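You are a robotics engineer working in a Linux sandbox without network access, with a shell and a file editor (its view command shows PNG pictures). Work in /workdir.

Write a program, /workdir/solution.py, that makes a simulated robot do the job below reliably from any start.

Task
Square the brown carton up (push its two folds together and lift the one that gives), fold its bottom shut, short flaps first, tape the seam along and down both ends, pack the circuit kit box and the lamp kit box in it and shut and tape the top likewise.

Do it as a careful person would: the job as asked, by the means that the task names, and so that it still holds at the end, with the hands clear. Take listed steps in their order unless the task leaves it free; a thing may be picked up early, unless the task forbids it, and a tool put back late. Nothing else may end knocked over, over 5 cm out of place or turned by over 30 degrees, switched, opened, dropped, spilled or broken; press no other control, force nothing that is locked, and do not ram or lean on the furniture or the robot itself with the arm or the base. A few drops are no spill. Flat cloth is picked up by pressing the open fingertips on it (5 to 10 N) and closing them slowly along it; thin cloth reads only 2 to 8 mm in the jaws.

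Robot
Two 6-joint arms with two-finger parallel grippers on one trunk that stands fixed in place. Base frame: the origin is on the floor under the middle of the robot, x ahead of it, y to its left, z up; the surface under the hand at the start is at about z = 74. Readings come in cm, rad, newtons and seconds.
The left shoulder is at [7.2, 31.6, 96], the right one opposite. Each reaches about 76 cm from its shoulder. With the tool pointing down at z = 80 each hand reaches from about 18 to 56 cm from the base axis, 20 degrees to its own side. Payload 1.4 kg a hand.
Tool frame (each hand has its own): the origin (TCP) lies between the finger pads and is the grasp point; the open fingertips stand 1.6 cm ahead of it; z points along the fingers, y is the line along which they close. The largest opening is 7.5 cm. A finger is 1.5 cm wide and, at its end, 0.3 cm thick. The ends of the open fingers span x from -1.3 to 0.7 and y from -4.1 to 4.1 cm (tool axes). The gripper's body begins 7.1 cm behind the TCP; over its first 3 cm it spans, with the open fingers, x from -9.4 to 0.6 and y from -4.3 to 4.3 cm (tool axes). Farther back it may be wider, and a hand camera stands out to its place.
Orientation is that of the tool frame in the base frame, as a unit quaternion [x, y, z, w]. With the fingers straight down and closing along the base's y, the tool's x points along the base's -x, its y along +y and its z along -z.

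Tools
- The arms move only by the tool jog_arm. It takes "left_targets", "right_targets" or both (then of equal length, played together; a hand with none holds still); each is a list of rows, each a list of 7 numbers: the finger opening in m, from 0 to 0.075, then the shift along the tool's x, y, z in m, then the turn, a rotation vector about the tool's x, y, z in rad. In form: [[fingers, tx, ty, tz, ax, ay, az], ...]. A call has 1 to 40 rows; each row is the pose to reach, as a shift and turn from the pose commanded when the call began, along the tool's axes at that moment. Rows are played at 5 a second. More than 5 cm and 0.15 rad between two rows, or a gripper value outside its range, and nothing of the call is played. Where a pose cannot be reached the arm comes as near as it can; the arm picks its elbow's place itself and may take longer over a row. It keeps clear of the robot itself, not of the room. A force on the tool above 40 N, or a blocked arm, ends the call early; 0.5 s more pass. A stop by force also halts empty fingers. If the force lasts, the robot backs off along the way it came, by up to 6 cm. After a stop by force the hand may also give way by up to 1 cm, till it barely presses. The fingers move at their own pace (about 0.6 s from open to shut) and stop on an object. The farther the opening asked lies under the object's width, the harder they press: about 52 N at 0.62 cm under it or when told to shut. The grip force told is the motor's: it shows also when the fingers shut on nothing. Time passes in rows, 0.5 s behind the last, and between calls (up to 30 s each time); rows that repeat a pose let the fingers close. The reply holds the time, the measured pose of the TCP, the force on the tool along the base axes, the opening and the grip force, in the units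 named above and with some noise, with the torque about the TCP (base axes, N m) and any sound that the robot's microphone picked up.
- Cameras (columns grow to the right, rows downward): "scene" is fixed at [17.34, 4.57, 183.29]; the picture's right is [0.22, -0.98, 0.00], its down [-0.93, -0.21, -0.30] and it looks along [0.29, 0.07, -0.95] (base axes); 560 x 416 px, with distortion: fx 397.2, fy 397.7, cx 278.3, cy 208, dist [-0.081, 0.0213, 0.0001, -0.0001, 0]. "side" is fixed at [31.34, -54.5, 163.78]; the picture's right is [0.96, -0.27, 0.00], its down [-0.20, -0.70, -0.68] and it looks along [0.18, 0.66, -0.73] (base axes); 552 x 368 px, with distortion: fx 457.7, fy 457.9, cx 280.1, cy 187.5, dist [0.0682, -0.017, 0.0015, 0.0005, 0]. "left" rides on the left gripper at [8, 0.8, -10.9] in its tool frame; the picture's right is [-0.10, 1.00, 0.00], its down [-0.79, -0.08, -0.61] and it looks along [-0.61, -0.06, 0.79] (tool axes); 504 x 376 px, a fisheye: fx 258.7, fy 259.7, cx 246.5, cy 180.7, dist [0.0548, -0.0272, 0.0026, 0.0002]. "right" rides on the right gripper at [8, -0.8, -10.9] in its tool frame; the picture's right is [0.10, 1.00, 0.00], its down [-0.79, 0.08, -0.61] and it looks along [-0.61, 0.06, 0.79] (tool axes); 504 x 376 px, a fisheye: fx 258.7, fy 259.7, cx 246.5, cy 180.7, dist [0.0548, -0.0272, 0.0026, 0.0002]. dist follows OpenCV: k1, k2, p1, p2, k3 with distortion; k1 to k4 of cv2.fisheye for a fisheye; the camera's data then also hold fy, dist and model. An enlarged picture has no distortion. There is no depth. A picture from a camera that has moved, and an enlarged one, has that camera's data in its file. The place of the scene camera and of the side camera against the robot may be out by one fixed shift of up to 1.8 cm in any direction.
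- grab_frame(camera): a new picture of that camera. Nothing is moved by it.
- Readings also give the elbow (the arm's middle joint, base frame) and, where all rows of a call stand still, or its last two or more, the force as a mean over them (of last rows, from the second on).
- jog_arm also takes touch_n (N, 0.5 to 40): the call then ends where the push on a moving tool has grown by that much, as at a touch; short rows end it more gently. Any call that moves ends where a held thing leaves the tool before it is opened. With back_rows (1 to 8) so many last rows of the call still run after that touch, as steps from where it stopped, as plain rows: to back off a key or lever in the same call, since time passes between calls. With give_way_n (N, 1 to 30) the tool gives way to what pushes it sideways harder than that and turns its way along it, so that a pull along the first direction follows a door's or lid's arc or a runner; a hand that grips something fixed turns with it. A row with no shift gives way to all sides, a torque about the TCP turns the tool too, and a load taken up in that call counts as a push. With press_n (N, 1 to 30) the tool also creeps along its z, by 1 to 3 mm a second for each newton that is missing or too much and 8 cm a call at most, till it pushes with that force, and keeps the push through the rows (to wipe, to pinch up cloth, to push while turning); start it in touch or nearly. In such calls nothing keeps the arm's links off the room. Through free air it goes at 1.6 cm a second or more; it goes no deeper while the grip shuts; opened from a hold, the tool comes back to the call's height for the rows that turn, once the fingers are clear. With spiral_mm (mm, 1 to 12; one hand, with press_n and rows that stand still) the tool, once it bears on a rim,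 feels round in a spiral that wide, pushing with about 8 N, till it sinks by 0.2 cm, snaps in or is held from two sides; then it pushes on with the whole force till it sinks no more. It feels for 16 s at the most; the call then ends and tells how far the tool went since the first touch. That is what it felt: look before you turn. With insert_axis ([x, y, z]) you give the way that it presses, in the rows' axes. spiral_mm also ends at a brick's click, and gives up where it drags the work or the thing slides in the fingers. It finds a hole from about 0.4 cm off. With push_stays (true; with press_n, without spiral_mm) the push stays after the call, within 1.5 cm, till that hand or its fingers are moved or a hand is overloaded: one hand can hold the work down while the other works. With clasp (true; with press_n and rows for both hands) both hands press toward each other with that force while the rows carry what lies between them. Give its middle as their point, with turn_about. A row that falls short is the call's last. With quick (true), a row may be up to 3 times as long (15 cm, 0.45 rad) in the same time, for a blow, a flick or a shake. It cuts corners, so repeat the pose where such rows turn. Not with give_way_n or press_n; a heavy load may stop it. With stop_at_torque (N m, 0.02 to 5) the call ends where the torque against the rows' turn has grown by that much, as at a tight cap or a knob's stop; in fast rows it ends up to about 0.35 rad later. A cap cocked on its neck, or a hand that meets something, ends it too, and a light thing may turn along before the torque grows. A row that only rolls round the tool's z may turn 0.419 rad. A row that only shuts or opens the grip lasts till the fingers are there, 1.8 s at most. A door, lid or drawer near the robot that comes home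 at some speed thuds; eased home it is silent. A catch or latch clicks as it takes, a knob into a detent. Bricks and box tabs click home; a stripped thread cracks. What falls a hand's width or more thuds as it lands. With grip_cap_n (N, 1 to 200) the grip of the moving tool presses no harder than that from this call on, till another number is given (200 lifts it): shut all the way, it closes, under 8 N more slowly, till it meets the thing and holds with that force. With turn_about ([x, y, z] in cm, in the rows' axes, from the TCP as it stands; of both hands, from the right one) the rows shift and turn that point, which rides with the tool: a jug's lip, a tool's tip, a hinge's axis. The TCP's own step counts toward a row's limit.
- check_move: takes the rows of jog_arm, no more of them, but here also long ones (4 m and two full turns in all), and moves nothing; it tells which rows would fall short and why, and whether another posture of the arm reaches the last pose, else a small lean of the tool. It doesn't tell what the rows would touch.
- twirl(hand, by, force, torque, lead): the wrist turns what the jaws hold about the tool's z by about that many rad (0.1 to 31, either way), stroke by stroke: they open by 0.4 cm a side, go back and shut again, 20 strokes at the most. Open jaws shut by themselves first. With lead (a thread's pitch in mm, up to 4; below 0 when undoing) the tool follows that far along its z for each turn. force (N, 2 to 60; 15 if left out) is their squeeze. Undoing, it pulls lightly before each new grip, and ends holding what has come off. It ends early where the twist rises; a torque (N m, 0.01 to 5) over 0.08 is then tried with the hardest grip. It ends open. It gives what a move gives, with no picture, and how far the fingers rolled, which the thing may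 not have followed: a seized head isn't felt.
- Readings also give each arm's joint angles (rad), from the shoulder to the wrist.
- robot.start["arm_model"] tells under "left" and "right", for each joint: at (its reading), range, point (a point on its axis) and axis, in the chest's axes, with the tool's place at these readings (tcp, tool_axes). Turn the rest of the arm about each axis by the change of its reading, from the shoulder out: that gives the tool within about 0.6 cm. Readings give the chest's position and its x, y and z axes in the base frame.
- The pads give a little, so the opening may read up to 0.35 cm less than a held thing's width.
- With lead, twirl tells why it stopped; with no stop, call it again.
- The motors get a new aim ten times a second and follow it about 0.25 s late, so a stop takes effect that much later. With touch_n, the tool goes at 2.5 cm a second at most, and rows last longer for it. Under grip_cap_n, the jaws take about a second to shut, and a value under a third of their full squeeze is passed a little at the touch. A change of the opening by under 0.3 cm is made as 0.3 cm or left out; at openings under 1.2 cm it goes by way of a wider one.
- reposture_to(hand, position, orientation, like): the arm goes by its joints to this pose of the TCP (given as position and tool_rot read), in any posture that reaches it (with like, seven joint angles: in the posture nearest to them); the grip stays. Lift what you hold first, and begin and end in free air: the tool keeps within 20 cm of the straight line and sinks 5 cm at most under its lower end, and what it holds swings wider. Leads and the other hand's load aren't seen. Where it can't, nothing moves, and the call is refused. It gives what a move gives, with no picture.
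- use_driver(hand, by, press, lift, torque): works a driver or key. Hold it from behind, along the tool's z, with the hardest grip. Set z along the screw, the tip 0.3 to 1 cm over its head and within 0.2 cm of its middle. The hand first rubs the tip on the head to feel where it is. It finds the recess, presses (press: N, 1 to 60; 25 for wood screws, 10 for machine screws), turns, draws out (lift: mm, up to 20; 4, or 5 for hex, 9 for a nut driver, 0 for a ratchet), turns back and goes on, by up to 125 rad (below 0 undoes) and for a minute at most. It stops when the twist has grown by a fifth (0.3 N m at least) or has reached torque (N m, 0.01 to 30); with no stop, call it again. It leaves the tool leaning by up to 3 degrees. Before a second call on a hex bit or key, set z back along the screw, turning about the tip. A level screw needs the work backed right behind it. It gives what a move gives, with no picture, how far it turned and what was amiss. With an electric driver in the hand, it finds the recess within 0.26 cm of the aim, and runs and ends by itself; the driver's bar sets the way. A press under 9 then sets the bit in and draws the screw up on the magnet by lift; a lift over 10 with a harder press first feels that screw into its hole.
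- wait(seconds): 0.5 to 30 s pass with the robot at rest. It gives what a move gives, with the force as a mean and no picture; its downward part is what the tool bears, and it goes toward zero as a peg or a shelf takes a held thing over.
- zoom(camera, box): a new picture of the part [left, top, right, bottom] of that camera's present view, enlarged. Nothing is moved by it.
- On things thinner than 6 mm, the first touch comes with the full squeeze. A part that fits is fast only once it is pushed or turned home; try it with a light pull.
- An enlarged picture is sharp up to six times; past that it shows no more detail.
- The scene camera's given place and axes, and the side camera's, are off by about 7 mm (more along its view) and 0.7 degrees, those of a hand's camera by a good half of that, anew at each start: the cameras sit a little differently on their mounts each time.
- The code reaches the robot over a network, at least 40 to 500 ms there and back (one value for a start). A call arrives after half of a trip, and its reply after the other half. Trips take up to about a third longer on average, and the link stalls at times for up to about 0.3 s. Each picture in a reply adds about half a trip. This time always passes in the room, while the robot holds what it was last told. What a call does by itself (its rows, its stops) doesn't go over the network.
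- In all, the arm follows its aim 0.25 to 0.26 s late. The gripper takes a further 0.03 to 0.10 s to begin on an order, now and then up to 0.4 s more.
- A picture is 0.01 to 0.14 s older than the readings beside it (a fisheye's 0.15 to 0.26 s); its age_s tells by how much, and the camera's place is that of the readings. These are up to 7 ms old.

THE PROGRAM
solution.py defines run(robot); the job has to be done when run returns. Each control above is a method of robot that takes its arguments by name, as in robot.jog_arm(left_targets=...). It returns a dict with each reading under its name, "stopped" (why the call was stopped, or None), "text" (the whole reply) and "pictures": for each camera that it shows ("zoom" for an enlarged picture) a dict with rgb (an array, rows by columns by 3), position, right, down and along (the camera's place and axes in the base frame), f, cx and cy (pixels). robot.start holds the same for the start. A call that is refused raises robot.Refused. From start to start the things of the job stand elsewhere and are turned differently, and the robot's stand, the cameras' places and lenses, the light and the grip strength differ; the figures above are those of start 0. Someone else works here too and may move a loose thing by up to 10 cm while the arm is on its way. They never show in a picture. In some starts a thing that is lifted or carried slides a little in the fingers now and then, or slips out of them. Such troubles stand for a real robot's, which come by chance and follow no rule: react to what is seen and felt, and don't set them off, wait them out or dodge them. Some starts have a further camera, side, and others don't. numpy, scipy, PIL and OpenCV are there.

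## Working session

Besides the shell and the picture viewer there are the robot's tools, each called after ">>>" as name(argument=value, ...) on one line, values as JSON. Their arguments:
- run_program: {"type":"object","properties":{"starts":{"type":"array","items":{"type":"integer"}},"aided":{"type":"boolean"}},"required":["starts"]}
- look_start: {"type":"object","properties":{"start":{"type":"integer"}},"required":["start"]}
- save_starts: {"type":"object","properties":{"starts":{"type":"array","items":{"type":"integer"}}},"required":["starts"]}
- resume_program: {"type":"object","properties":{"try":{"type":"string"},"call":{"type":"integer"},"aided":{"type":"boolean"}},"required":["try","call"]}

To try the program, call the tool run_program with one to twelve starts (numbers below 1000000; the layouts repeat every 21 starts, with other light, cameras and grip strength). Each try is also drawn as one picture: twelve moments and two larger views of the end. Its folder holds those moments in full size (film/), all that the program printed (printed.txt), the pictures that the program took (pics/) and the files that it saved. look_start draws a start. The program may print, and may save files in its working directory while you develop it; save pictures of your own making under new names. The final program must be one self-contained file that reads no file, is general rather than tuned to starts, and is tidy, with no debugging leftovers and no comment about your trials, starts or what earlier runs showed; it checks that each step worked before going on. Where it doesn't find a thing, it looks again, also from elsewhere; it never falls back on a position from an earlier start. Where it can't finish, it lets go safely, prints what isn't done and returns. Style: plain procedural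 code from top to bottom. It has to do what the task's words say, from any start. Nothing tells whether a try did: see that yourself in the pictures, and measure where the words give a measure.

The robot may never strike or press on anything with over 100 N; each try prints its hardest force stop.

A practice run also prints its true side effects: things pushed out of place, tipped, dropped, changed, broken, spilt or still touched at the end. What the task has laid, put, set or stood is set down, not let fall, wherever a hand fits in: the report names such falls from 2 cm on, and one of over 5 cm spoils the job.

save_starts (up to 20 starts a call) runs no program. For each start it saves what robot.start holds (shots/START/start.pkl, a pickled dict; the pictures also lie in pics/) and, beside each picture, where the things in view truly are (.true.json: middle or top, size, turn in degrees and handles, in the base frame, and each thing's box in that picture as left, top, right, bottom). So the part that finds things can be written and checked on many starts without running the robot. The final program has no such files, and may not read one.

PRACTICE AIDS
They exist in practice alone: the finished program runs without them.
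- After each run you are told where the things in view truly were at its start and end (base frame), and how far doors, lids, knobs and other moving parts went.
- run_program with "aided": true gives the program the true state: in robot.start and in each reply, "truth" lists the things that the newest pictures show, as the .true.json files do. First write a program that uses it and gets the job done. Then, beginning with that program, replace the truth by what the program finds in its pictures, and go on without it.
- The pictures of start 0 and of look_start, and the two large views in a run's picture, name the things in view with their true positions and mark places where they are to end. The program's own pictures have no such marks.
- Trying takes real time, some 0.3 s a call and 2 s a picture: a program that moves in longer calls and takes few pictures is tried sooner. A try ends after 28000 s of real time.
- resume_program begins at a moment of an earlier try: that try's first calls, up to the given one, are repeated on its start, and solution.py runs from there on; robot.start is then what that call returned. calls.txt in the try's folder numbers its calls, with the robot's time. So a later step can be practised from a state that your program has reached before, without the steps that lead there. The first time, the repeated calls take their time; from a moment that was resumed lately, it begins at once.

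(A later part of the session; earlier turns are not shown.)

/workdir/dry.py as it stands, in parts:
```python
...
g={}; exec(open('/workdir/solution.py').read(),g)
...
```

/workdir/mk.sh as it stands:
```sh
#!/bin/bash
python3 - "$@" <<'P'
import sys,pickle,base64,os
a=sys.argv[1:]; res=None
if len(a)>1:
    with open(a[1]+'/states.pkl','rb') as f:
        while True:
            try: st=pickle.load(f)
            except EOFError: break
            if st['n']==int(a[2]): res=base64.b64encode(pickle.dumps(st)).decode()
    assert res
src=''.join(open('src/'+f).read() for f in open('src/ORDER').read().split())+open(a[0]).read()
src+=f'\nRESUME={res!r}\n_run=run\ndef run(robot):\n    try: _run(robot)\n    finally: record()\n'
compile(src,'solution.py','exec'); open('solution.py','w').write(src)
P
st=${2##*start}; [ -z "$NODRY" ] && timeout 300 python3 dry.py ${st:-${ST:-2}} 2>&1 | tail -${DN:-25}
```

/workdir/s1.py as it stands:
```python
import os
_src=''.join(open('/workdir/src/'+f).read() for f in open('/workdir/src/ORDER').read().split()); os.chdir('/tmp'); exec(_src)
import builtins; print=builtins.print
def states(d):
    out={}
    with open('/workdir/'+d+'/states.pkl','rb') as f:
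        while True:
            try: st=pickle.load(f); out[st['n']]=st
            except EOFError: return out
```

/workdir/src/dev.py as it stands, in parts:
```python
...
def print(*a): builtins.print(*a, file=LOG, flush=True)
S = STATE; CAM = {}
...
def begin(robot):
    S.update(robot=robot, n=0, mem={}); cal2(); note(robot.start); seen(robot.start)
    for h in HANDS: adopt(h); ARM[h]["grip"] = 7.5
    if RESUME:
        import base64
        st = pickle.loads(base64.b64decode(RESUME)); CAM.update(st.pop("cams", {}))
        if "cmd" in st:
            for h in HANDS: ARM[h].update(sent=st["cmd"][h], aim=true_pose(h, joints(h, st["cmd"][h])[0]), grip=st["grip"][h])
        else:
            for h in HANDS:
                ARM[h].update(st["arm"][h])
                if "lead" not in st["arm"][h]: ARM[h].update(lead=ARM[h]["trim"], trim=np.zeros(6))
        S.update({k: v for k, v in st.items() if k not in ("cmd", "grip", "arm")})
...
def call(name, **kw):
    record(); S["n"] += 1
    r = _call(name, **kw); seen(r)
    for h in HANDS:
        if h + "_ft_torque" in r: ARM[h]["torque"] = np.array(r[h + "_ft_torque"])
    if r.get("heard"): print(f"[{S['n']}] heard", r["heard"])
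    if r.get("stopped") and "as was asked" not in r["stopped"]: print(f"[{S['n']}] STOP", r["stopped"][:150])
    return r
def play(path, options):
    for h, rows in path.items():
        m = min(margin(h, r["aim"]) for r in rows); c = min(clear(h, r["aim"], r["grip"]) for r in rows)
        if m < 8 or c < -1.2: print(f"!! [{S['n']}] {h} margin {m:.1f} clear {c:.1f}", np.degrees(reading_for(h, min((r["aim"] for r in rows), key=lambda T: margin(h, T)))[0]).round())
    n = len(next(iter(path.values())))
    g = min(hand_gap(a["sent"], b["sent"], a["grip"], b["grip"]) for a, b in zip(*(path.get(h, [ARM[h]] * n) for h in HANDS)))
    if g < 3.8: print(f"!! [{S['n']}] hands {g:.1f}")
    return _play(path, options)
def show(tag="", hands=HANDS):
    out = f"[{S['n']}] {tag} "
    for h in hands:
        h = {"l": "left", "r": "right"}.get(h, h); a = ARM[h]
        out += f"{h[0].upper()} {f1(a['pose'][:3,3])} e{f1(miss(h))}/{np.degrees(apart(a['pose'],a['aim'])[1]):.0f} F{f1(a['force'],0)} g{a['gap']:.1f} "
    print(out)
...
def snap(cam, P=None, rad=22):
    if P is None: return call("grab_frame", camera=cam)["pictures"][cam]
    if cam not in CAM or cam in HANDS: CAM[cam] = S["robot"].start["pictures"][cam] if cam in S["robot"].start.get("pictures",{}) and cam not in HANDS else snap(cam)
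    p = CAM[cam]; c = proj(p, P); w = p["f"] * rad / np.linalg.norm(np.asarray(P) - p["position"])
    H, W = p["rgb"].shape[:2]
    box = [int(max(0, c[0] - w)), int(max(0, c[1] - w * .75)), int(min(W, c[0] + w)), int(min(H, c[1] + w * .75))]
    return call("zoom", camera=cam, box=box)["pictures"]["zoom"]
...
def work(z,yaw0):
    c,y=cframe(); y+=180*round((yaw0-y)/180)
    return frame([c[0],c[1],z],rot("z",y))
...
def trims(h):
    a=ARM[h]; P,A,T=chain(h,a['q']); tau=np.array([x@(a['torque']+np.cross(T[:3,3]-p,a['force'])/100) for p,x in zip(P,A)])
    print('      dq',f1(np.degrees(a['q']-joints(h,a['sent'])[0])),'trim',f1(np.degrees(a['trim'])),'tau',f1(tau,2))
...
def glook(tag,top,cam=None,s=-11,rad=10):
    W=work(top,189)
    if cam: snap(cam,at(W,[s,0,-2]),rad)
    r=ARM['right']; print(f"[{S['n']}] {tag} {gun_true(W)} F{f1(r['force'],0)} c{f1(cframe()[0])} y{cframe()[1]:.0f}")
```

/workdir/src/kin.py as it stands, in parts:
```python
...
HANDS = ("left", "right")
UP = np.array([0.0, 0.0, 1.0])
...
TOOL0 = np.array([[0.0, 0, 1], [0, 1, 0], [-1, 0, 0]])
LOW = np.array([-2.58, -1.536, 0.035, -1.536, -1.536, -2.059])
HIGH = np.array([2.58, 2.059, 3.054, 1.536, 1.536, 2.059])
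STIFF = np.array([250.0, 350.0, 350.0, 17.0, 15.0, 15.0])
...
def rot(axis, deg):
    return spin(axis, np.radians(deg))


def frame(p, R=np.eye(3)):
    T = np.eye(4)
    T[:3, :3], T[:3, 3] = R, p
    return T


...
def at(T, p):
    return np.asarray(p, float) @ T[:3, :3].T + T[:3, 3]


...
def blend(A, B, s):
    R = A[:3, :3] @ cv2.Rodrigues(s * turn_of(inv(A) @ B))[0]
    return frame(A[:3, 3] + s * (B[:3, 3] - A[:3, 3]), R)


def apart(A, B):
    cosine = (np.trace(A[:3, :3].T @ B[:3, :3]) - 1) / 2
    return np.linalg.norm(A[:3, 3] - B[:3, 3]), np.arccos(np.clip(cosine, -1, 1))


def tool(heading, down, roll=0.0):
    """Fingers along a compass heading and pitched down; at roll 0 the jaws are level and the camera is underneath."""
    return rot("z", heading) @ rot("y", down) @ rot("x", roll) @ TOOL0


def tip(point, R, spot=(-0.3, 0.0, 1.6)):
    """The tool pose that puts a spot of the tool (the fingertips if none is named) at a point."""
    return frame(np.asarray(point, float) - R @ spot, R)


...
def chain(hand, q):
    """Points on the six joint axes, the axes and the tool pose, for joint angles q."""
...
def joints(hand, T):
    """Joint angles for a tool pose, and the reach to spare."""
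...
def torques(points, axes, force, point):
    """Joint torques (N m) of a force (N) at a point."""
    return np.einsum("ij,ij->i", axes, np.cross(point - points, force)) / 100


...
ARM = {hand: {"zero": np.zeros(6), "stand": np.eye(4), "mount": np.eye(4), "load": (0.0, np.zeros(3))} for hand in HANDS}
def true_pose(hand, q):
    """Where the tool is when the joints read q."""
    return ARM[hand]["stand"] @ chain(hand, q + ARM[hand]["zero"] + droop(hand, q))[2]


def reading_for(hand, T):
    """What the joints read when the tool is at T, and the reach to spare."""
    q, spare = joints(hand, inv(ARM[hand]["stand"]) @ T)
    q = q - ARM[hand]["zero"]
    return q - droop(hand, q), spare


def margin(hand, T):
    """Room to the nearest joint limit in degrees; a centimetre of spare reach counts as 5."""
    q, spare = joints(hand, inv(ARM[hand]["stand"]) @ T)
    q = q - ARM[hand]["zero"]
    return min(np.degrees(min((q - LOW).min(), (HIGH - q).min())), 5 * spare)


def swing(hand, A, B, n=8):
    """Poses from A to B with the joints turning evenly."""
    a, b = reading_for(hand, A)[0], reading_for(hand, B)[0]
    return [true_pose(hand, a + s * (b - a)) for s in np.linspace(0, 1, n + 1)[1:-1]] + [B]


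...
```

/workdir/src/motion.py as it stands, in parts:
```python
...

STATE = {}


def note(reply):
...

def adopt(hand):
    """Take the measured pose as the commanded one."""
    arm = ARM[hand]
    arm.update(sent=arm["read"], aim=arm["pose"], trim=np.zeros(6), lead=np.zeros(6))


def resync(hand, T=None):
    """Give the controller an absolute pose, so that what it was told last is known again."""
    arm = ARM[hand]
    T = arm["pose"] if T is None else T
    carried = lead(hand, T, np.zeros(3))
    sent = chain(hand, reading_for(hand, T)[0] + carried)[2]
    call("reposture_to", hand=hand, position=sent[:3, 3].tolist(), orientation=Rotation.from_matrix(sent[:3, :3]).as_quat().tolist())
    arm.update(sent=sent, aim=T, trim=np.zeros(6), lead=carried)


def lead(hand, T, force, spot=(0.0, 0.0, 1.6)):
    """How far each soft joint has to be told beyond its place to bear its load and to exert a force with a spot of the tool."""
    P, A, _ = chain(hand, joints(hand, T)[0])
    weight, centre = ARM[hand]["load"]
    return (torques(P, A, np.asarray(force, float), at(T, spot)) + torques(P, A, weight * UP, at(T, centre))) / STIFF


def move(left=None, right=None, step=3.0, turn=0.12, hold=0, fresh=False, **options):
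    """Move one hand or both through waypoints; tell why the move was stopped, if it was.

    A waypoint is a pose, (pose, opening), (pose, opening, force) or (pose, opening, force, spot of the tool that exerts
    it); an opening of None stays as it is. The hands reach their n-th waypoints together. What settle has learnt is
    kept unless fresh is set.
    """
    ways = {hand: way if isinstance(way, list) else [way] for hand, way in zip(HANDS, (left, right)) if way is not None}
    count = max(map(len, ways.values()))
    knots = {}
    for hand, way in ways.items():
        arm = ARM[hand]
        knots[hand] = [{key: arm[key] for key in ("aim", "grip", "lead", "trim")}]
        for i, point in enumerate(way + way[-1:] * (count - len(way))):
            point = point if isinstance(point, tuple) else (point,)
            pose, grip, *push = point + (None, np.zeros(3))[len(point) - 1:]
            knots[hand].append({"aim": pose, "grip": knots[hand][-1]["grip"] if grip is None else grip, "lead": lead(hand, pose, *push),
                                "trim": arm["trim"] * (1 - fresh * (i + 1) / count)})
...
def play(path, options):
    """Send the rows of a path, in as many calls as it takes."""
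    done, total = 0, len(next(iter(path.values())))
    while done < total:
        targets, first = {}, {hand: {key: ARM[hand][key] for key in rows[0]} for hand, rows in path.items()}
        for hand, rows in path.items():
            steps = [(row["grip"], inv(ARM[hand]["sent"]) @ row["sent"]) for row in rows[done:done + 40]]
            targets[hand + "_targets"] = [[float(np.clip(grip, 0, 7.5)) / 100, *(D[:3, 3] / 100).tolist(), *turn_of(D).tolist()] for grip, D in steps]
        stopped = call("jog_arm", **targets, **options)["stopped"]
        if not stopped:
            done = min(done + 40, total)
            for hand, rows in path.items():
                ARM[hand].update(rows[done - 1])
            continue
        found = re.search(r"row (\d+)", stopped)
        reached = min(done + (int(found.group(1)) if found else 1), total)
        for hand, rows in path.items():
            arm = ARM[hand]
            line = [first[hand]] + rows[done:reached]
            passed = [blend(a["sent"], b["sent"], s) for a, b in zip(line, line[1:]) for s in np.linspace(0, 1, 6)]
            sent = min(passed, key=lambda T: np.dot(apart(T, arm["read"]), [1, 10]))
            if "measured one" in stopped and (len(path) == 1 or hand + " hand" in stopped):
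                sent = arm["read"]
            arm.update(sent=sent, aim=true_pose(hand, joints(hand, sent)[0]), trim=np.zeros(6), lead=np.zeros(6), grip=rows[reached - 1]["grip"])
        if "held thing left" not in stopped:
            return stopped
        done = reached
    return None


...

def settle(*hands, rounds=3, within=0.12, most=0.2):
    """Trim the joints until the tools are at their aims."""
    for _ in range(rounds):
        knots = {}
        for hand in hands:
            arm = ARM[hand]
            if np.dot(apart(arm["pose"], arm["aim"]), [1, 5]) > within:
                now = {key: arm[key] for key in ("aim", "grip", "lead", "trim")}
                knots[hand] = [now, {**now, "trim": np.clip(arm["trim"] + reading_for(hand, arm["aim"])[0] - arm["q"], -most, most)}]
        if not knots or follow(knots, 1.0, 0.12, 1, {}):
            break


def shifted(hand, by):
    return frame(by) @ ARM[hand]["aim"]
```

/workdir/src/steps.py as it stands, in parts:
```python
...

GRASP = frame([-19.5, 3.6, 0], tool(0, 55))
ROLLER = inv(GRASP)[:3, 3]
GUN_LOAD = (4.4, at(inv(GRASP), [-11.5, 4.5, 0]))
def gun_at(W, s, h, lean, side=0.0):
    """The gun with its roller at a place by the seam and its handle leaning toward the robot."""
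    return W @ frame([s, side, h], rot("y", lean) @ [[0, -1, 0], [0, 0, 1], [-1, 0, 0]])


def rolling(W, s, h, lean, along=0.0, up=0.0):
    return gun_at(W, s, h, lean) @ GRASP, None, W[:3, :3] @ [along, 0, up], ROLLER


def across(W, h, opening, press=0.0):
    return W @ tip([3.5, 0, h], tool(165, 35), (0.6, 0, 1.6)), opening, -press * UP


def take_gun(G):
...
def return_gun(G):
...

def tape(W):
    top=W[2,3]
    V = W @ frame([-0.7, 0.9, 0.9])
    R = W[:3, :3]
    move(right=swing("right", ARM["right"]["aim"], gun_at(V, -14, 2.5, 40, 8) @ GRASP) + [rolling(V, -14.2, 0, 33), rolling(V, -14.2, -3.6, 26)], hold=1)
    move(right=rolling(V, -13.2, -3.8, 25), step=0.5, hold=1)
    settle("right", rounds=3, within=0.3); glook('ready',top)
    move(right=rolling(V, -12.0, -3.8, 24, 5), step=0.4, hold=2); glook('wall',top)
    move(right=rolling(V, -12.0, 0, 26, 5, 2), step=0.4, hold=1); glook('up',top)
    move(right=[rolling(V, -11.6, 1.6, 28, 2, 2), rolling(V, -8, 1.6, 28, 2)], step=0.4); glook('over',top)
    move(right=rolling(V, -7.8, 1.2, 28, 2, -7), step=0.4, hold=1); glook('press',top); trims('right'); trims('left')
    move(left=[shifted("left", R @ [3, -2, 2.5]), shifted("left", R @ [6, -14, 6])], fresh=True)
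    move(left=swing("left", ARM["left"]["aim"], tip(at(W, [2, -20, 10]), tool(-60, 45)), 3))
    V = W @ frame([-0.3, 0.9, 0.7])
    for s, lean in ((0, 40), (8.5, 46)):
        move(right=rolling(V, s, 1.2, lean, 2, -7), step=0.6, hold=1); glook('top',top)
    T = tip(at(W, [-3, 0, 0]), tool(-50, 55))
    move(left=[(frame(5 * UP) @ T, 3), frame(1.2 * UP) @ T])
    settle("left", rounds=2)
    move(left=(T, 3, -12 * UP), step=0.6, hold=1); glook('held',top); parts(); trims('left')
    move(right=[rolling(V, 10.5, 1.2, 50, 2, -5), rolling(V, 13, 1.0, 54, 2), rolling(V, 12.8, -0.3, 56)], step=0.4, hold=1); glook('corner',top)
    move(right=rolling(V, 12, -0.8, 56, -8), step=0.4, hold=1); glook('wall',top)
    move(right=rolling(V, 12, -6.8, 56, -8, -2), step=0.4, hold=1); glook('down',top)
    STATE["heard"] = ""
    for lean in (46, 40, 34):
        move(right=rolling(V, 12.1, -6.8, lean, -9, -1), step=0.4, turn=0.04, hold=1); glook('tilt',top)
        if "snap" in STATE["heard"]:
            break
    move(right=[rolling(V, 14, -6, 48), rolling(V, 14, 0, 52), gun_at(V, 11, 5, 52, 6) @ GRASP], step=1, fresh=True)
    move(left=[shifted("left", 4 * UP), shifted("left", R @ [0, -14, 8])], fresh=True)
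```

View /workdir/v/a.jpg

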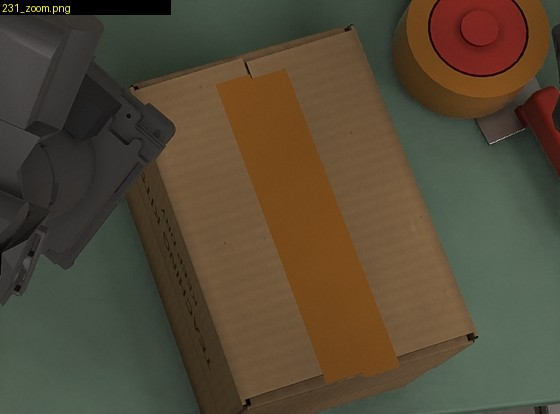

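```bash
cd /workdir
cat > /tmp/a.py <<'E'
exec(open('/workdir/s1.py').read())
import itertools
keys=((-13.5,-4,12),(-12.5,0,18),(-8,1.5,26),(8,1.2,46),(13.6,1,54),(12.4,-7,56),(12.8,-7,38),(14.5,-6,45))
for top in (91.9,85.0):
  out=[]
  for x,y,hd,p,al in itertools.product((38,40,42,44,46),(-16,-12,-8,-4,0),(165,172,180,187,194,201),(45,55,65,75,85),(-19.5,)):
    W=frame([x,y,top],rot('z',hd)); G=frame([al,3.6,0],tool(0,p))
    m=[margin('right',gun_at(W,*k)@G) for k in keys]
    out.append((min(m),x,y,hd,p,np.round(m)))
  out.sort(key=lambda o:-o[0])
  print(top)
  for xx in (40,42,44,46):
    for o in [o for o in out if o[1]==xx][:4]: print(round(o[0],1),o[1:])
E
python3 /tmp/a.py
```

```text
91.9
-0.5 (40, -4, 187, 55, array([ 5., 15., 16.,  8.,  1.,  0.,  3., -0.]))
-0.9 (40, -4, 194, 85, array([-1.,  3.,  3.,  3.,  3.,  0.,  3.,  3.]))
-1.0 (40, -8, 187, 65, array([ 8., 18., 24., 23., 15., -1., 16., 10.]))
-3.0 (40, 0, 194, 75, array([ 0., 11., 13., 10.,  9., -3.,  5.,  5.]))
-1.4 (42, -12, 180, 65, array([10., 20., 24., 22., 13., -1., 15., 10.]))
-1.4 (42, -8, 187, 65, array([-1.,  9., 23., 24., 20., -0., 18., 12.]))
-2.1 (42, -8, 187, 75, array([ 1., 11., 13., 14., 14., -2., 14.,  9.]))
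-2.6 (42, 0, 187, 65, array([ 1.,  9.,  8.,  4.,  2., -2., -3., -2.]))
0.2 (44, -8, 180, 55, array([ 0., 10., 16.,  9.,  3.,  0.,  3.,  1.]))
-1.4 (44, -12, 180, 65, array([ 1., 11., 24., 22., 19., -1., 17., 10.]))
-2.3 (44, -12, 180, 55, array([-2.,  8., 24., 20., 14.,  2., 18., 14.]))
-2.3 (44, -4, 187, 75, array([-2.,  8., 13., 10.,  9., -2.,  5.,  5.]))
0.3 (46, -16, 172, 55, array([ 0., 10., 21., 15.,  8.,  1., 11.,  8.]))
-1.5 (46, -12, 180, 85, array([ 3.,  3.,  4.,  5.,  7., -2.,  5.,  5.]))
-2.9 (46, -16, 172, 65, array([ 5., 15., 21., 16., 12., -3., 13.,  8.]))
-3.0 (46, -4, 180, 65, array([-1.,  8.,  7.,  3.,  2., -1., -3., -2.]))
85.0
4.0 (40, -12, 187, 75, array([13., 12., 12.,  8.,  4.,  9., 11., 11.]))
3.4 (40, -8, 194, 65, array([ 4., 17., 21., 16., 13.,  3., 16., 11.]))
1.0 (40, -12, 187, 65, array([16., 22., 21., 16.,  7.,  1., 12.,  8.]))
-2.4 (40, -16, 180, 75, array([13., 12., 12.,  8., -2.,  8., 11., 10.]))
7.1 (42, -16, 180, 75, array([13., 12., 12.,  8.,  7.,  8., 10., 10.]))
3.1 (42, -12, 187, 75, array([ 3., 12., 12.,  8.,  9.,  8., 10., 10.]))
1.3 (42, -12, 187, 65, array([ 7., 19., 21., 16., 13.,  1., 15.,  9.]))
-0.8 (42, -16, 180, 65, array([17., 22., 21., 16., 11., -1., 11.,  7.]))
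4.3 (44, -16, 180, 75, array([ 4., 12., 12.,  8.,  8.,  7., 10.,  9.]))
-1.5 (44, -8, 187, 85, array([ 3.,  3.,  3.,  3.,  2., -2.,  3.,  1.]))
-2.1 (44, -16, 180, 65, array([ 7., 20., 21., 17., 12., -2., 13.,  7.]))
-2.9 (44, -12, 187, 65, array([-3., 10., 21., 16., 12.,  2., 18., 11.]))
-2.0 (46, -16, 180, 65, array([-2., 11., 21., 17., 13., -2., 16.,  8.]))
-5.1 (46, -16, 180, 75, array([-5.,  8., 12.,  9.,  7.,  6., 10.,  9.]))
-6.0 (46, 0, 187, 65, array([-6.,  8., 10.,  7.,  5., -3.,  2.,  2.]))
-6.6 (46, -16, 180, 45, array([-2., 12., 30., 25., 12., -7., 13.,  6.]))
```

```bash
cd /workdir; cat lay.py | head -30; cat top.py; ls shots | tr '\n' ' '
```

```text
import pickle,json,numpy as np,glob,os
for s in sorted((int(x) for x in os.listdir('shots')),key=lambda s:(s%21,s)):
    d=pickle.load(open(f'shots/{s}/start.pkl','rb'))
    T={}
    for f in glob.glob(f'shots/{s}/pics/*.true.json'):
        for th in json.load(open(f))['things']: T[th['name']]=th
    g=lambda n:(f"{T[n]['centre'][:2]} {T[n]['yaw']}" if n in T else '-')
    b=T.get('brown carton back wall')
    bw=f"{b['centre'][:2]} {np.degrees(np.arctan2(-b['axis'][1],-b['axis'][0])):.0f}" if b else '-'
    print(s%21,s,'back',bw,'| C',g('circuit kit box'),'| L',g('lamp kit box'),'| gun',g('red tape gun'),'| scene',d['pictures']['scene']['position'].round(),'side',d['pictures']['side']['position'].round())
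import sys,json,pickle,glob,numpy as np,cv2
tiles=[]
for s in sys.argv[2:]:
    d=pickle.load(open(f'shots/{s}/start.pkl','rb')); p=d['pictures']['scene']; k=3.2
    Y,X=np.meshgrid(np.arange(70,-70,-1/k),np.arange(100,10,-1/k)); P=np.stack([X,Y,0*X+74],-1)-p['position']
    w=P@p['along']; a,b=(P@p['right'])/w,(P@p['down'])/w; r2=a*a+b*b; g=1+p['dist'][0]*r2+p['dist'][1]*r2*r2
    im=cv2.remap(np.ascontiguousarray(p['rgb'][...,::-1]),(p['cx']+p['f']*a*g).astype('f4'),(p['cy']+p['f']*b*g).astype('f4'),1); im=cv2.convertScaleAbs(im,alpha=1.4)
    for x in range(20,100,10):
        for y in range(-60,70,10): cv2.circle(im,(int((70-y)*k),int((100-x)*k)),2 if (x,y)==(50,0) else 1,(0,255,255) if x==50 or y==0 else (255,255,255),-1)
    cv2.putText(im,s,(4,16),0,.6,(0,255,255),2); tiles.append(im)
while len(tiles)%4: tiles.append(0*tiles[0])
cv2.imwrite(sys.argv[1],np.vstack([np.hstack(tiles[i:i+4]) for i in range(0,len(tiles),4)]))
0 1 10 100 101 102 103 104 11 12 13 14 15 16 17 18 19 2 21 22 23 3 35 37 4 5 5000 5001 5002 5003 6 7 77777 77778 8 9 
```

```bash
cd /workdir; sed -i 's/k=3.2/k=2.4/; s/%4/%6/; s/i:i+4/i:i+6/; s/len(tiles),4/len(tiles),6/' top.py; python3 top.py v/a.jpg 0 1 2 3 4 5 6 7 8 9 10 11 12 13 14 15 16 17 18 19 104; python3 lay.py | awk '!s[$1]++' | cut -d'|' -f1-4
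```

```text
0 0 back [45.9, -5.5] 5 | C [64.4, 25.7] -12.0 | L [55.4, 38.9] -149.0 | gun [53.9, -28.1] 21.0 
1 1 back [57.5, -23.0] 31 | C [51.2, 13.3] 169.0 | L [48.2, 24.9] 20.0 | gun [58.6, -46.1] 10.0 
2 2 back [44.3, -9.8] -14 | C [49.1, 32.3] 18.0 | L [45.8, 46.6] -130.0 | gun [54.0, -29.7] 16.0 
3 3 back [47.0, -5.5] -0 | C [49.5, 28.0] 2.0 | L [50.0, 35.8] 173.0 | gun [50.4, -29.6] 10.0 
4 4 back [44.2, -14.6] -26 | C [52.8, 20.5] -151.0 | L [56.5, 34.1] 31.0 | gun [49.3, -39.7] 13.0 
5 5 back [46.0, -14.7] -10 | C [50.2, 19.4] 28.0 | L [59.8, 35.2] 144.0 | gun [54.3, -36.6] 35.0 
6 6 back [52.0, -0.5] -0 | C [57.8, 31.5] -2.0 | L [50.6, 43.7] -52.0 | gun [55.4, -24.6] 10.0 
7 7 back [52.0, -10.5] -0 | C [60.1, 20.4] -3.0 | L [52.5, 42.1] 51.0 | gun - 
8 8 back [61.6, 9.1] 66 | C [43.7, 34.5] -5.0 | L [50.2, 45.1] -23.0 | gun [53.6, -20.3] -6.0 
9 9 back [42.0, -15.5] -0 | C [49.9, 18.2] 165.0 | L [42.0, 35.9] -128.0 | gun [45.4, -39.6] 10.0 
10 10 back [51.8, -12.2] 8 | C [64.0, 23.0] 174.0 | L [50.5, 36.1] 179.0 | gun - 
11 11 back [53.6, -6.7] 3 | C [38.2, 38.4] 106.0 | L [48.8, 43.9] 90.0 | gun [47.9, -25.8] -13.0 
12 12 back [46.0, -4.7] -16 | C [46.3, 26.7] 0.0 | L [38.3, 41.5] -58.0 | gun [45.9, -27.6] 20.0 
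13 13 back [47.0, -10.5] -0 | C [49.5, 23.0] 2.0 | L [50.4, 36.1] 103.0 | gun [50.4, -34.6] 10.0 
14 14 back [46.9, -30.8] -23 | C [65.9, 0.2] -42.0 | L [78.3, 13.1] -180.0 | gun [36.8, -47.4] -24.0 
15 15 back [47.8, -6.3] -3 | C [54.5, 28.0] 2.0 | L [48.9, 42.4] 40.0 | gun - 
16 16 back [41.2, -30.5] -27 | C [67.2, -8.7] -42.0 | L [73.8, 2.8] 123.0 | gun [34.3, -50.8] -15.0 
17 17 back [46.2, -16.8] -20 | C [51.2, 17.5] -10.0 | L [61.5, 29.9] 146.0 | gun [55.3, -38.6] 15.0 
18 18 back [39.4, 4.7] -34 | C [41.7, 37.4] -15.0 | L [47.3, 52.9] -13.0 | gun [53.3, -19.6] 31.0 
19 19 back [49.8, -15.8] -1 | C [52.8, 17.5] -11.0 | L [46.7, 32.1] -36.0 | gun [57.6, -34.8] 24.0 
20 104 back [49.3, -6.1] -9 | C [59.6, 29.6] 12.0 | L [44.2, 47.2] -91.0 | gun [56.6, -28.1] 25.0 
```

View /workdir/v/a.jpg

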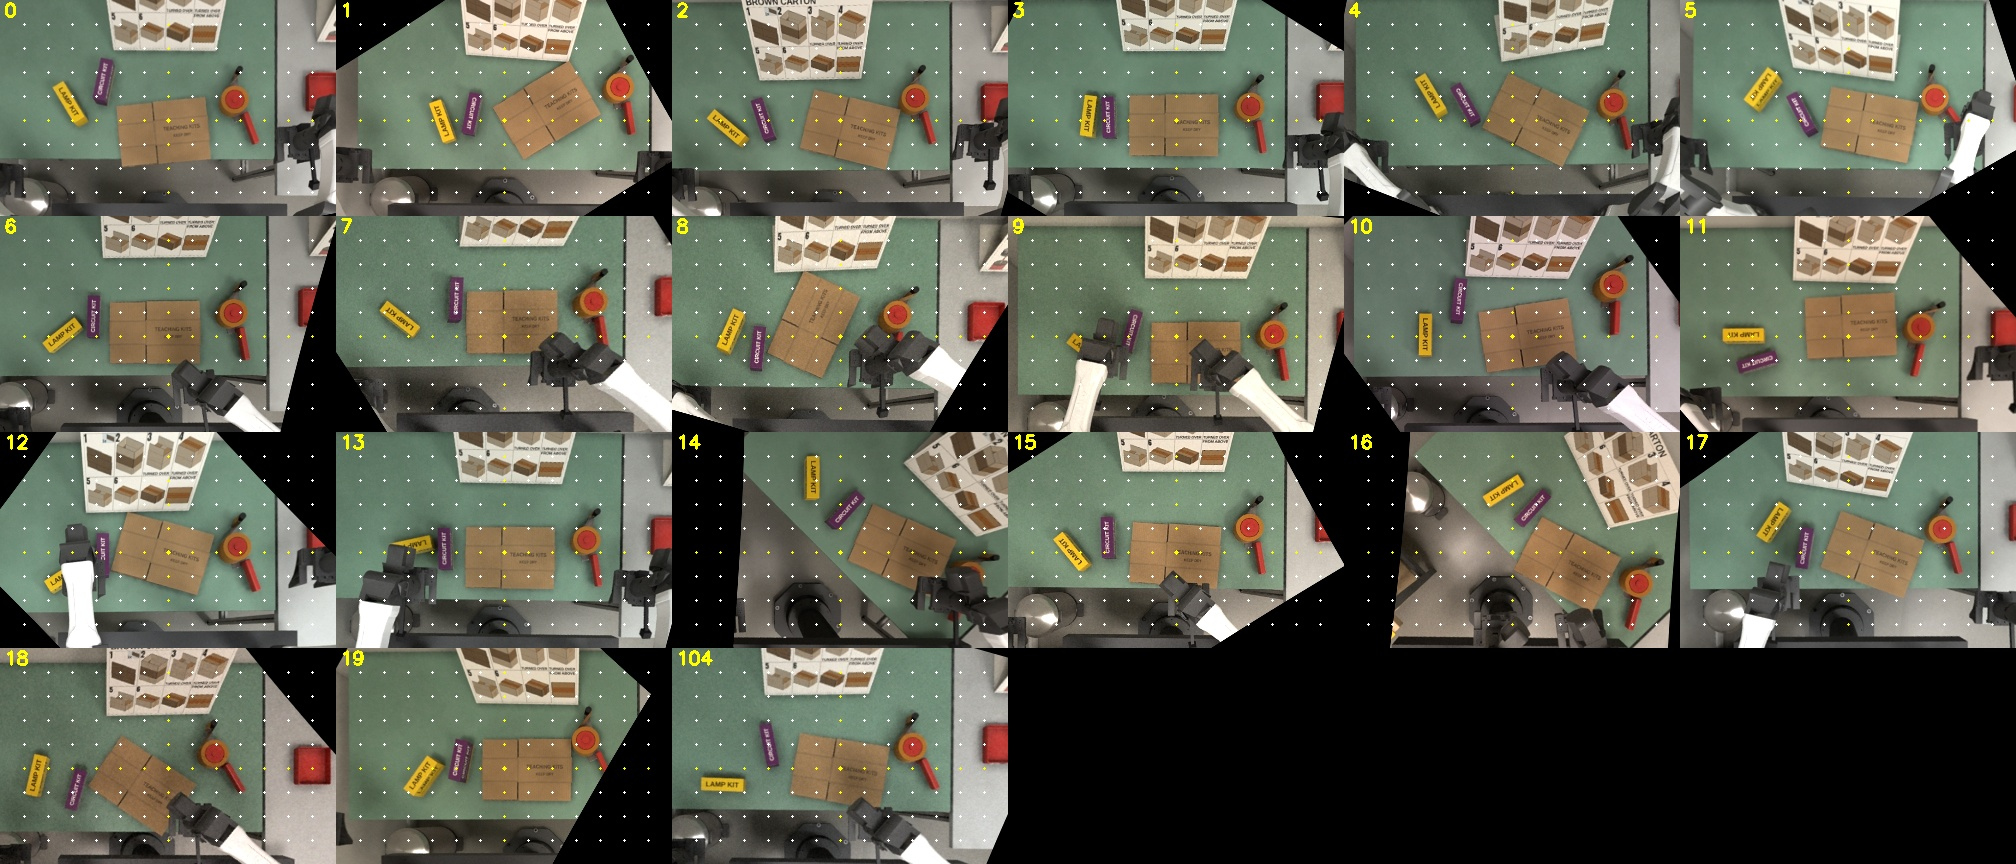

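```bash
cd /workdir; cat > /tmp/a.py <<'E'
exec(open('/workdir/s1.py').read())
import itertools
keys=((-13.2,-3.5,14),(-8,1.5,26),(8,1.2,44),(13.4,1,50),(12.4,-6.3,52),(12.8,-6.3,38),(14,-6,42))
W=frame([42,-8,91.9],rot('z',187)); G=frame([-19.5,3.6,0],tool(0,62))
for k in keys: print(k,np.degrees(joints('right',gun_at(W,*k)@G)[0]).round(),(gun_at(W,*k)@G)[:3,3])
for top in (91.9,85.0):
  print(top)
  for y in (0,-4,-8,-12,-16,-20):
    row=[]
    for x in (40,43,46):
      out=[]
      for hd,p,al in itertools.product(range(160,205,3),range(45,82,6),(-18.5,-22,-26)):
        W=frame([x,y,top],rot('z',hd)); G=frame([al,3.6,0],tool(0,p))
        m=[margin('right',gun_at(W,*keys[i])@G) for i in (0,3,4,6)]
        out.append((round(min(m)),hd,p,al))
      row.append(max(out))
    print(y,row)
E
python3 /tmp/a.py
```

```text
(-13.2, -3.5, 14) [ 8. 54. 31. 79. 62. 92.] [ 53.89  -6.54 108.19]
(-8, 1.5, 26) [ 8. 19. 81. 52. 62. 92.] [ 44.67  -7.67 112.5 ]
(8, 1.2, 44) [  9. -37. 140.  30.  60.  93.] [ 23.19 -10.31 109.63]
(13.4, 1, 50) [ 11. -61. 151.  36.  59.  95.] [ 16.17 -11.17 108.19]
(12.4, -6.3, 52) [ 11. -63. 169.  18.  59.  95.] [ 16.64 -11.11 100.44]
(12.8, -6.3, 38) [ 10. -43. 155.  26.  60.  95.] [ 20.2  -10.68 103.18]
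(14, -6, 42) [ 11. -53. 159.  27.  60.  95.] [ 17.81 -10.97 102.8 ]
91.9
0 [(4, 196, 81, -18.5), (1, 190, 75, -18.5), (-3, 184, 69, -18.5)]
-4 [(5, 190, 63, -22), (3, 190, 81, -18.5), (0, 184, 75, -18.5)]
-8 [(8, 190, 75, -18.5), (4, 187, 81, -18.5), (2, 181, 75, -18.5)]
-12 [(9, 184, 57, -18.5), (7, 181, 69, -22), (4, 175, 57, -18.5)]
-16 [(11, 178, 57, -18.5), (9, 178, 69, -18.5), (6, 172, 63, -22)]
-20 [(6, 169, 69, -18.5), (10, 172, 69, -18.5), (6, 169, 81, -26)]
85.0
0 [(0, 199, 81, -18.5), (2, 193, 75, -18.5), (1, 187, 69, -18.5)]
-4 [(3, 196, 81, -18.5), (0, 193, 81, -22), (2, 187, 75, -18.5)]
-8 [(8, 193, 75, -18.5), (3, 190, 75, -18.5), (2, 184, 81, -18.5)]
-12 [(9, 187, 75, -18.5), (7, 187, 69, -18.5), (1, 181, 81, -18.5)]
-16 [(5, 178, 81, -18.5), (9, 184, 63, -18.5), (4, 178, 81, -18.5)]
-20 [(4, 172, 75, -18.5), (9, 175, 69, -18.5), (7, 175, 69, -18.5)]
```

```bash
cd /workdir; python3 - <<'E'
s=open('src/motion.py').read()
a=s.index('def adopt'); b=s.index('def play')
s=s[:a]+'''def adopt(hand):
    """Take the measured pose as the commanded one."""
    arm = ARM[hand]
    arm.update(sent=arm["read"], aim=arm["pose"], trim=np.zeros(6), lead=np.zeros(6), push=NO_PUSH)


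def resync(hand, T=None):
    """Give the controller an absolute pose, so that what it was told last is known again."""
    arm = ARM[hand]
    T = arm["pose"] if T is None else T
    carried = lead(hand, T, *NO_PUSH)
    sent = chain(hand, np.clip(reading_for(hand, T)[0] + carried, LOW, HIGH))[2]
    call("reposture_to", hand=hand, position=sent[:3, 3].tolist(), orientation=Rotation.from_matrix(sent[:3, :3]).as_quat().tolist())
    arm.update(sent=sent, aim=T, trim=np.zeros(6), lead=carried, push=NO_PUSH)


def lead(hand, T, force, spot):
    """How far each soft joint has to be told beyond its place to bear its load and to exert a force with a spot of the tool."""
    P, A, _ = chain(hand, joints(hand, T)[0])
    weight, centre = ARM[hand]["load"]
    return (torques(P, A, force, at(T, spot)) + torques(P, A, weight * UP, at(T, centre))) / STIFF


def lag(hand):
    """How far each joint is from where the aim needs it, leaving out the direction in which the tool pushes."""
    arm = ARM[hand]
    force, spot = arm["push"]
    along = force / max(np.linalg.norm(force), 1e-9)
    short = along * (along @ (at(arm["pose"], spot) - at(arm["aim"], spot)))
    return reading_for(hand, frame(short) @ arm["aim"])[0] - arm["q"]


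def move(left=None, right=None, step=3.0, turn=0.12, hold=0, fresh=False, learn=(), **options):
    """Move one hand or both through waypoints; tell why the move was stopped, if it was.

    A waypoint is a pose, (pose, opening), (pose, opening, force) or (pose, opening, force, spot of the tool that exerts
    it); an opening of None stays as it is. The hands reach their n-th waypoints together. The hands named in learn add
    their present lag to a trim of their joints, which lasts until a move is fresh.
    """
    ways = {hand: way if isinstance(way, list) else [way] for hand, way in zip(HANDS, (left, right)) if way is not None}
    count = max(map(len, ways.values()))
    knots = {}
    for hand, way in ways.items():
        arm = ARM[hand]
        trim = np.clip(arm["trim"] + lag(hand), -0.2, 0.2) if hand in learn else arm["trim"]
        knots[hand] = [{key: arm[key] for key in ("aim", "grip", "lead", "trim")}]
        for i, point in enumerate(way + way[-1:] * (count - len(way))):
            point = point if isinstance(point, tuple) else (point,)
            pose, grip, force, spot = point + (None, *NO_PUSH)[len(point) - 1:]
            knots[hand].append({"aim": pose, "grip": knots[hand][-1]["grip"] if grip is None else grip, "push": (force, spot),
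                                "lead": lead(hand, pose, force, spot), "trim": trim * (1 - fresh * (i + 1) / count)})
    path = {hand: [] for hand in knots}
    for i in range(count):
        parts = 1
        for a, b in (k[i:i + 2] for k in knots.values()):
            far, angle = apart(a["aim"], b["aim"])
            more = np.abs(a["lead"] + a["trim"] - b["lead"] - b["trim"]) @ [50, 50, 40, 25, 18, 5]
            parts = max(parts, int(np.ceil((far + more / 3) / step)), int(np.ceil((angle + more / 25) / turn)))
        for hand, k in knots.items():
            for s in np.arange(1, parts + 1) / parts:
                row = {key: k[i][key] + s * (k[i + 1][key] - k[i][key]) for key in ("grip", "lead", "trim")}
                row.update(aim=blend(k[i]["aim"], k[i + 1]["aim"], s), push=k[i + 1]["push"])
                row["sent"] = chain(hand, np.clip(reading_for(hand, row["aim"])[0] + row["lead"] + row["trim"], LOW, HIGH))[2]
                path[hand].append(row)
    for rows in path.values():
        rows += rows[-1:] * hold
    return play(path, options)


'''+s[b:]
s=s.replace('lead=np.zeros(6), grip=rows','lead=np.zeros(6), push=NO_PUSH, grip=rows')
s=s.replace('STATE = {}\n','STATE = {}\nNO_PUSH = (np.zeros(3), np.array([0.0, 0.0, 1.6]))\n')
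a=s.index('def settle'); b=s.index('def shifted')
s=s[:a]+'''def settle(*hands, rounds=3, within=0.15):
    """Trim the joints until the tools are at their aims."""
    for _ in range(rounds):
        ways = {}
        for hand in hands:
            arm = ARM[hand]
            if np.dot(apart(arm["pose"], true_pose(hand, arm["q"] + lag(hand))), [1, 6]) > within:
                ways[hand] = (arm["aim"], None, *arm["push"])
        if not ways or move(**ways, step=1.0, hold=1, learn=hands):
            break


'''+s[b:]
open('src/motion.py','w').write(s)
s=open('src/kin.py').read()
s=s.replace('''LOW = np.array([-2.58, -1.536, 0.035, -1.536, -1.536, -2.059])''','''LOW = np.array([-2.57, -1.53, 0.33, -1.53, -1.53, -2.05])''').replace('''HIGH = np.array([2.58, 2.059, 3.054, 1.536, 1.536, 2.059])''','''HIGH = np.array([2.57, 2.05, 3.045, 1.53, 1.53, 2.05])''')
open('src/kin.py','w').write(s)
s=open('src/steps.py').read()
a=s.index('def tape')
s=s[:a]+'''def tape(W):
    top=W[2,3]
    V = W @ frame([-0.8, 0.8, 1.0])
    R = W[:3, :3]
    lean = next((l for l in range(12, 26) if margin("right", gun_at(V, -13.6, -3.6, l) @ GRASP) > 5), 26)
    deep = min(3.8, 56 / lean); print(lean,deep)
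    move(right=swing("right", ARM["right"]["aim"], gun_at(V, -13, 3, 36, 7) @ GRASP) + [rolling(V, -14, 0.5, 27), rolling(V, -14, -deep, lean + 4)], hold=1)
    move(right=rolling(V, -13.3, -deep, lean), step=0.5, hold=1, learn=HANDS)
    settle("right", rounds=2, within=0.3); glook('ready',top)
    move(right=rolling(V, -12.3, -deep, lean, 3), step=0.4, hold=2); glook('wall',top)
    move(right=rolling(V, -12.3, -deep / 2, lean + 2, 3), step=0.4, hold=1, learn=HANDS); glook('wall',top)
    move(right=rolling(V, -12.3, 0, lean + 8, 3), step=0.4, hold=1, learn=HANDS); glook('up',top)
    move(right=rolling(V, -11.4, 1.6, 26), step=0.4, hold=1, learn=HANDS); glook('over',top)
    move(right=rolling(V, -8, 1.5, 28), step=0.4, hold=1, learn=HANDS); glook('over',top)
    move(right=rolling(V, -7.5, 1.2, 28, 0, -6), step=0.4, hold=1, learn=HANDS); glook('press',top)
    move(left=[shifted("left", R @ [3, -2, 2.5]), shifted("left", R @ [6, -14, 6])], fresh=True)
    move(left=swing("left", ARM["left"]["aim"], tip(at(W, [2, -20, 10]), tool(-60, 45)), 3))
    V = W @ frame([-0.3, 0.8, 0.7])
    for s, lean in ((-2, 36), (3, 42), (7, 45)):
        move(right=rolling(V, s, 1.2, lean, 0, -6), step=0.6, hold=1, learn=HANDS); glook('top',top)
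    T = tip(at(W, [-4, 0, 0]), tool(-50, 55))
    move(left=[(frame(5 * UP) @ T, 3), frame(1.0 * UP) @ T])
    settle("left", rounds=2)
    move(left=(T, 3, -12 * UP), step=0.6, hold=1); settle("left", rounds=1); glook('held',top); parts(); trims('left')
    move(right=rolling(V, 10.5, 1.2, 48, 0, -4), step=0.5, hold=1, learn=HANDS); glook('edge',top)
    move(right=rolling(V, 13.2, 1.0, 50), step=0.4, hold=1, learn=HANDS); settle("right", rounds=2, within=0.5); glook('corner',top)
    move(right=rolling(V, 13.0, -0.6, 53), step=0.4, hold=1); glook('corner',top)
    move(right=rolling(V, 12.2, -1, 53, -5), step=0.4, hold=1, learn=HANDS); glook('wall',top)
    for h in (-3.5, -6.5):
        move(right=rolling(V, 12.2, h, 53, -5), step=0.4, hold=1, learn=HANDS); glook('down',top)
    STATE["heard"] = ""
    for lean in (46, 40, 34):
        move(right=rolling(V, 12.3, -6.5, lean, -7), step=0.4, turn=0.04, hold=1, learn=HANDS); glook('tilt',top)
        if "snap" in STATE["heard"]:
            break
    move(right=[rolling(V, 14, -5, 42), rolling(V, 13.5, 2, 46), gun_at(V, 9, 5, 46, 4) @ GRASP], step=1, fresh=True)
    move(left=[shifted("left", 4 * UP), shifted("left", R @ [0, -14, 8])], fresh=True)
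'''
s=s.replace("tool(0, 55))\nROLLER","tool(0, 72))\nROLLER").replace("GRASP = frame([-19.5","GRASP = frame([-19.0")
open('src/steps.py','w').write(s)
s=open('src/dev.py').read()
s=s.replace('''ARM[h].update(lead=ARM[h]["trim"], trim=np.zeros(6))''','''ARM[h].update(lead=ARM[h]["trim"], trim=np.zeros(6), load=(0,np.zeros(3)))''')
open('src/dev.py','w').write(s)
E
cat > e37.py <<'E'
def run(robot):
    begin(robot); g=S['truth']['red tape gun']; G=frame(g['centre'],rot("z",g['yaw']))@frame([14.15,-5.2,0]); S['mem']['gun']=G
    W=work(91.9,189)
    move(left=across(W,.4,4.8,16),hold=1)
    take_gun(G); show('held'); parts()
    tape(W); parts()
    return_gun(G); print(S['truth']['red tape gun'])
    W=work(91.9,189); snap('scene',W[:3,3],18)
E
./mk.sh e37.py runs/047_start2 142
```

```text
!! [147] right margin -29.4 clear 12.3 [ -3.  60.  14. 117.  75.  40.]
!! row too long 148 right 3.9 0.18
!! row too long 148 right 2.7 0.27
!! [148] right margin 4.6 clear 20.3 [ 6. 54. 36. 81. 73. 73.]
!! [149] right margin 5.7 clear 20.8 [ 6. 53. 38. 80. 73. 73.]
!! [152] right margin 6.2 clear 22.4 [ 6. 45. 43. 81. 73. 73.]
!! [153] right margin 6.9 clear 22.6 [ 6. 44. 44. 81. 73. 73.]
!! [160] left margin 6.8 clear 18.8 [-41.  48.  41.  61.  -6.   9.]
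!! [173] right margin -18.6 clear 9.8 [-11.  -5. 114. 106.  75.   6.]
!! [175] right margin -15.4 clear 3.9 [-11.  -3. 112. 103.  70.   4.]
dry ok, calls to 182
```

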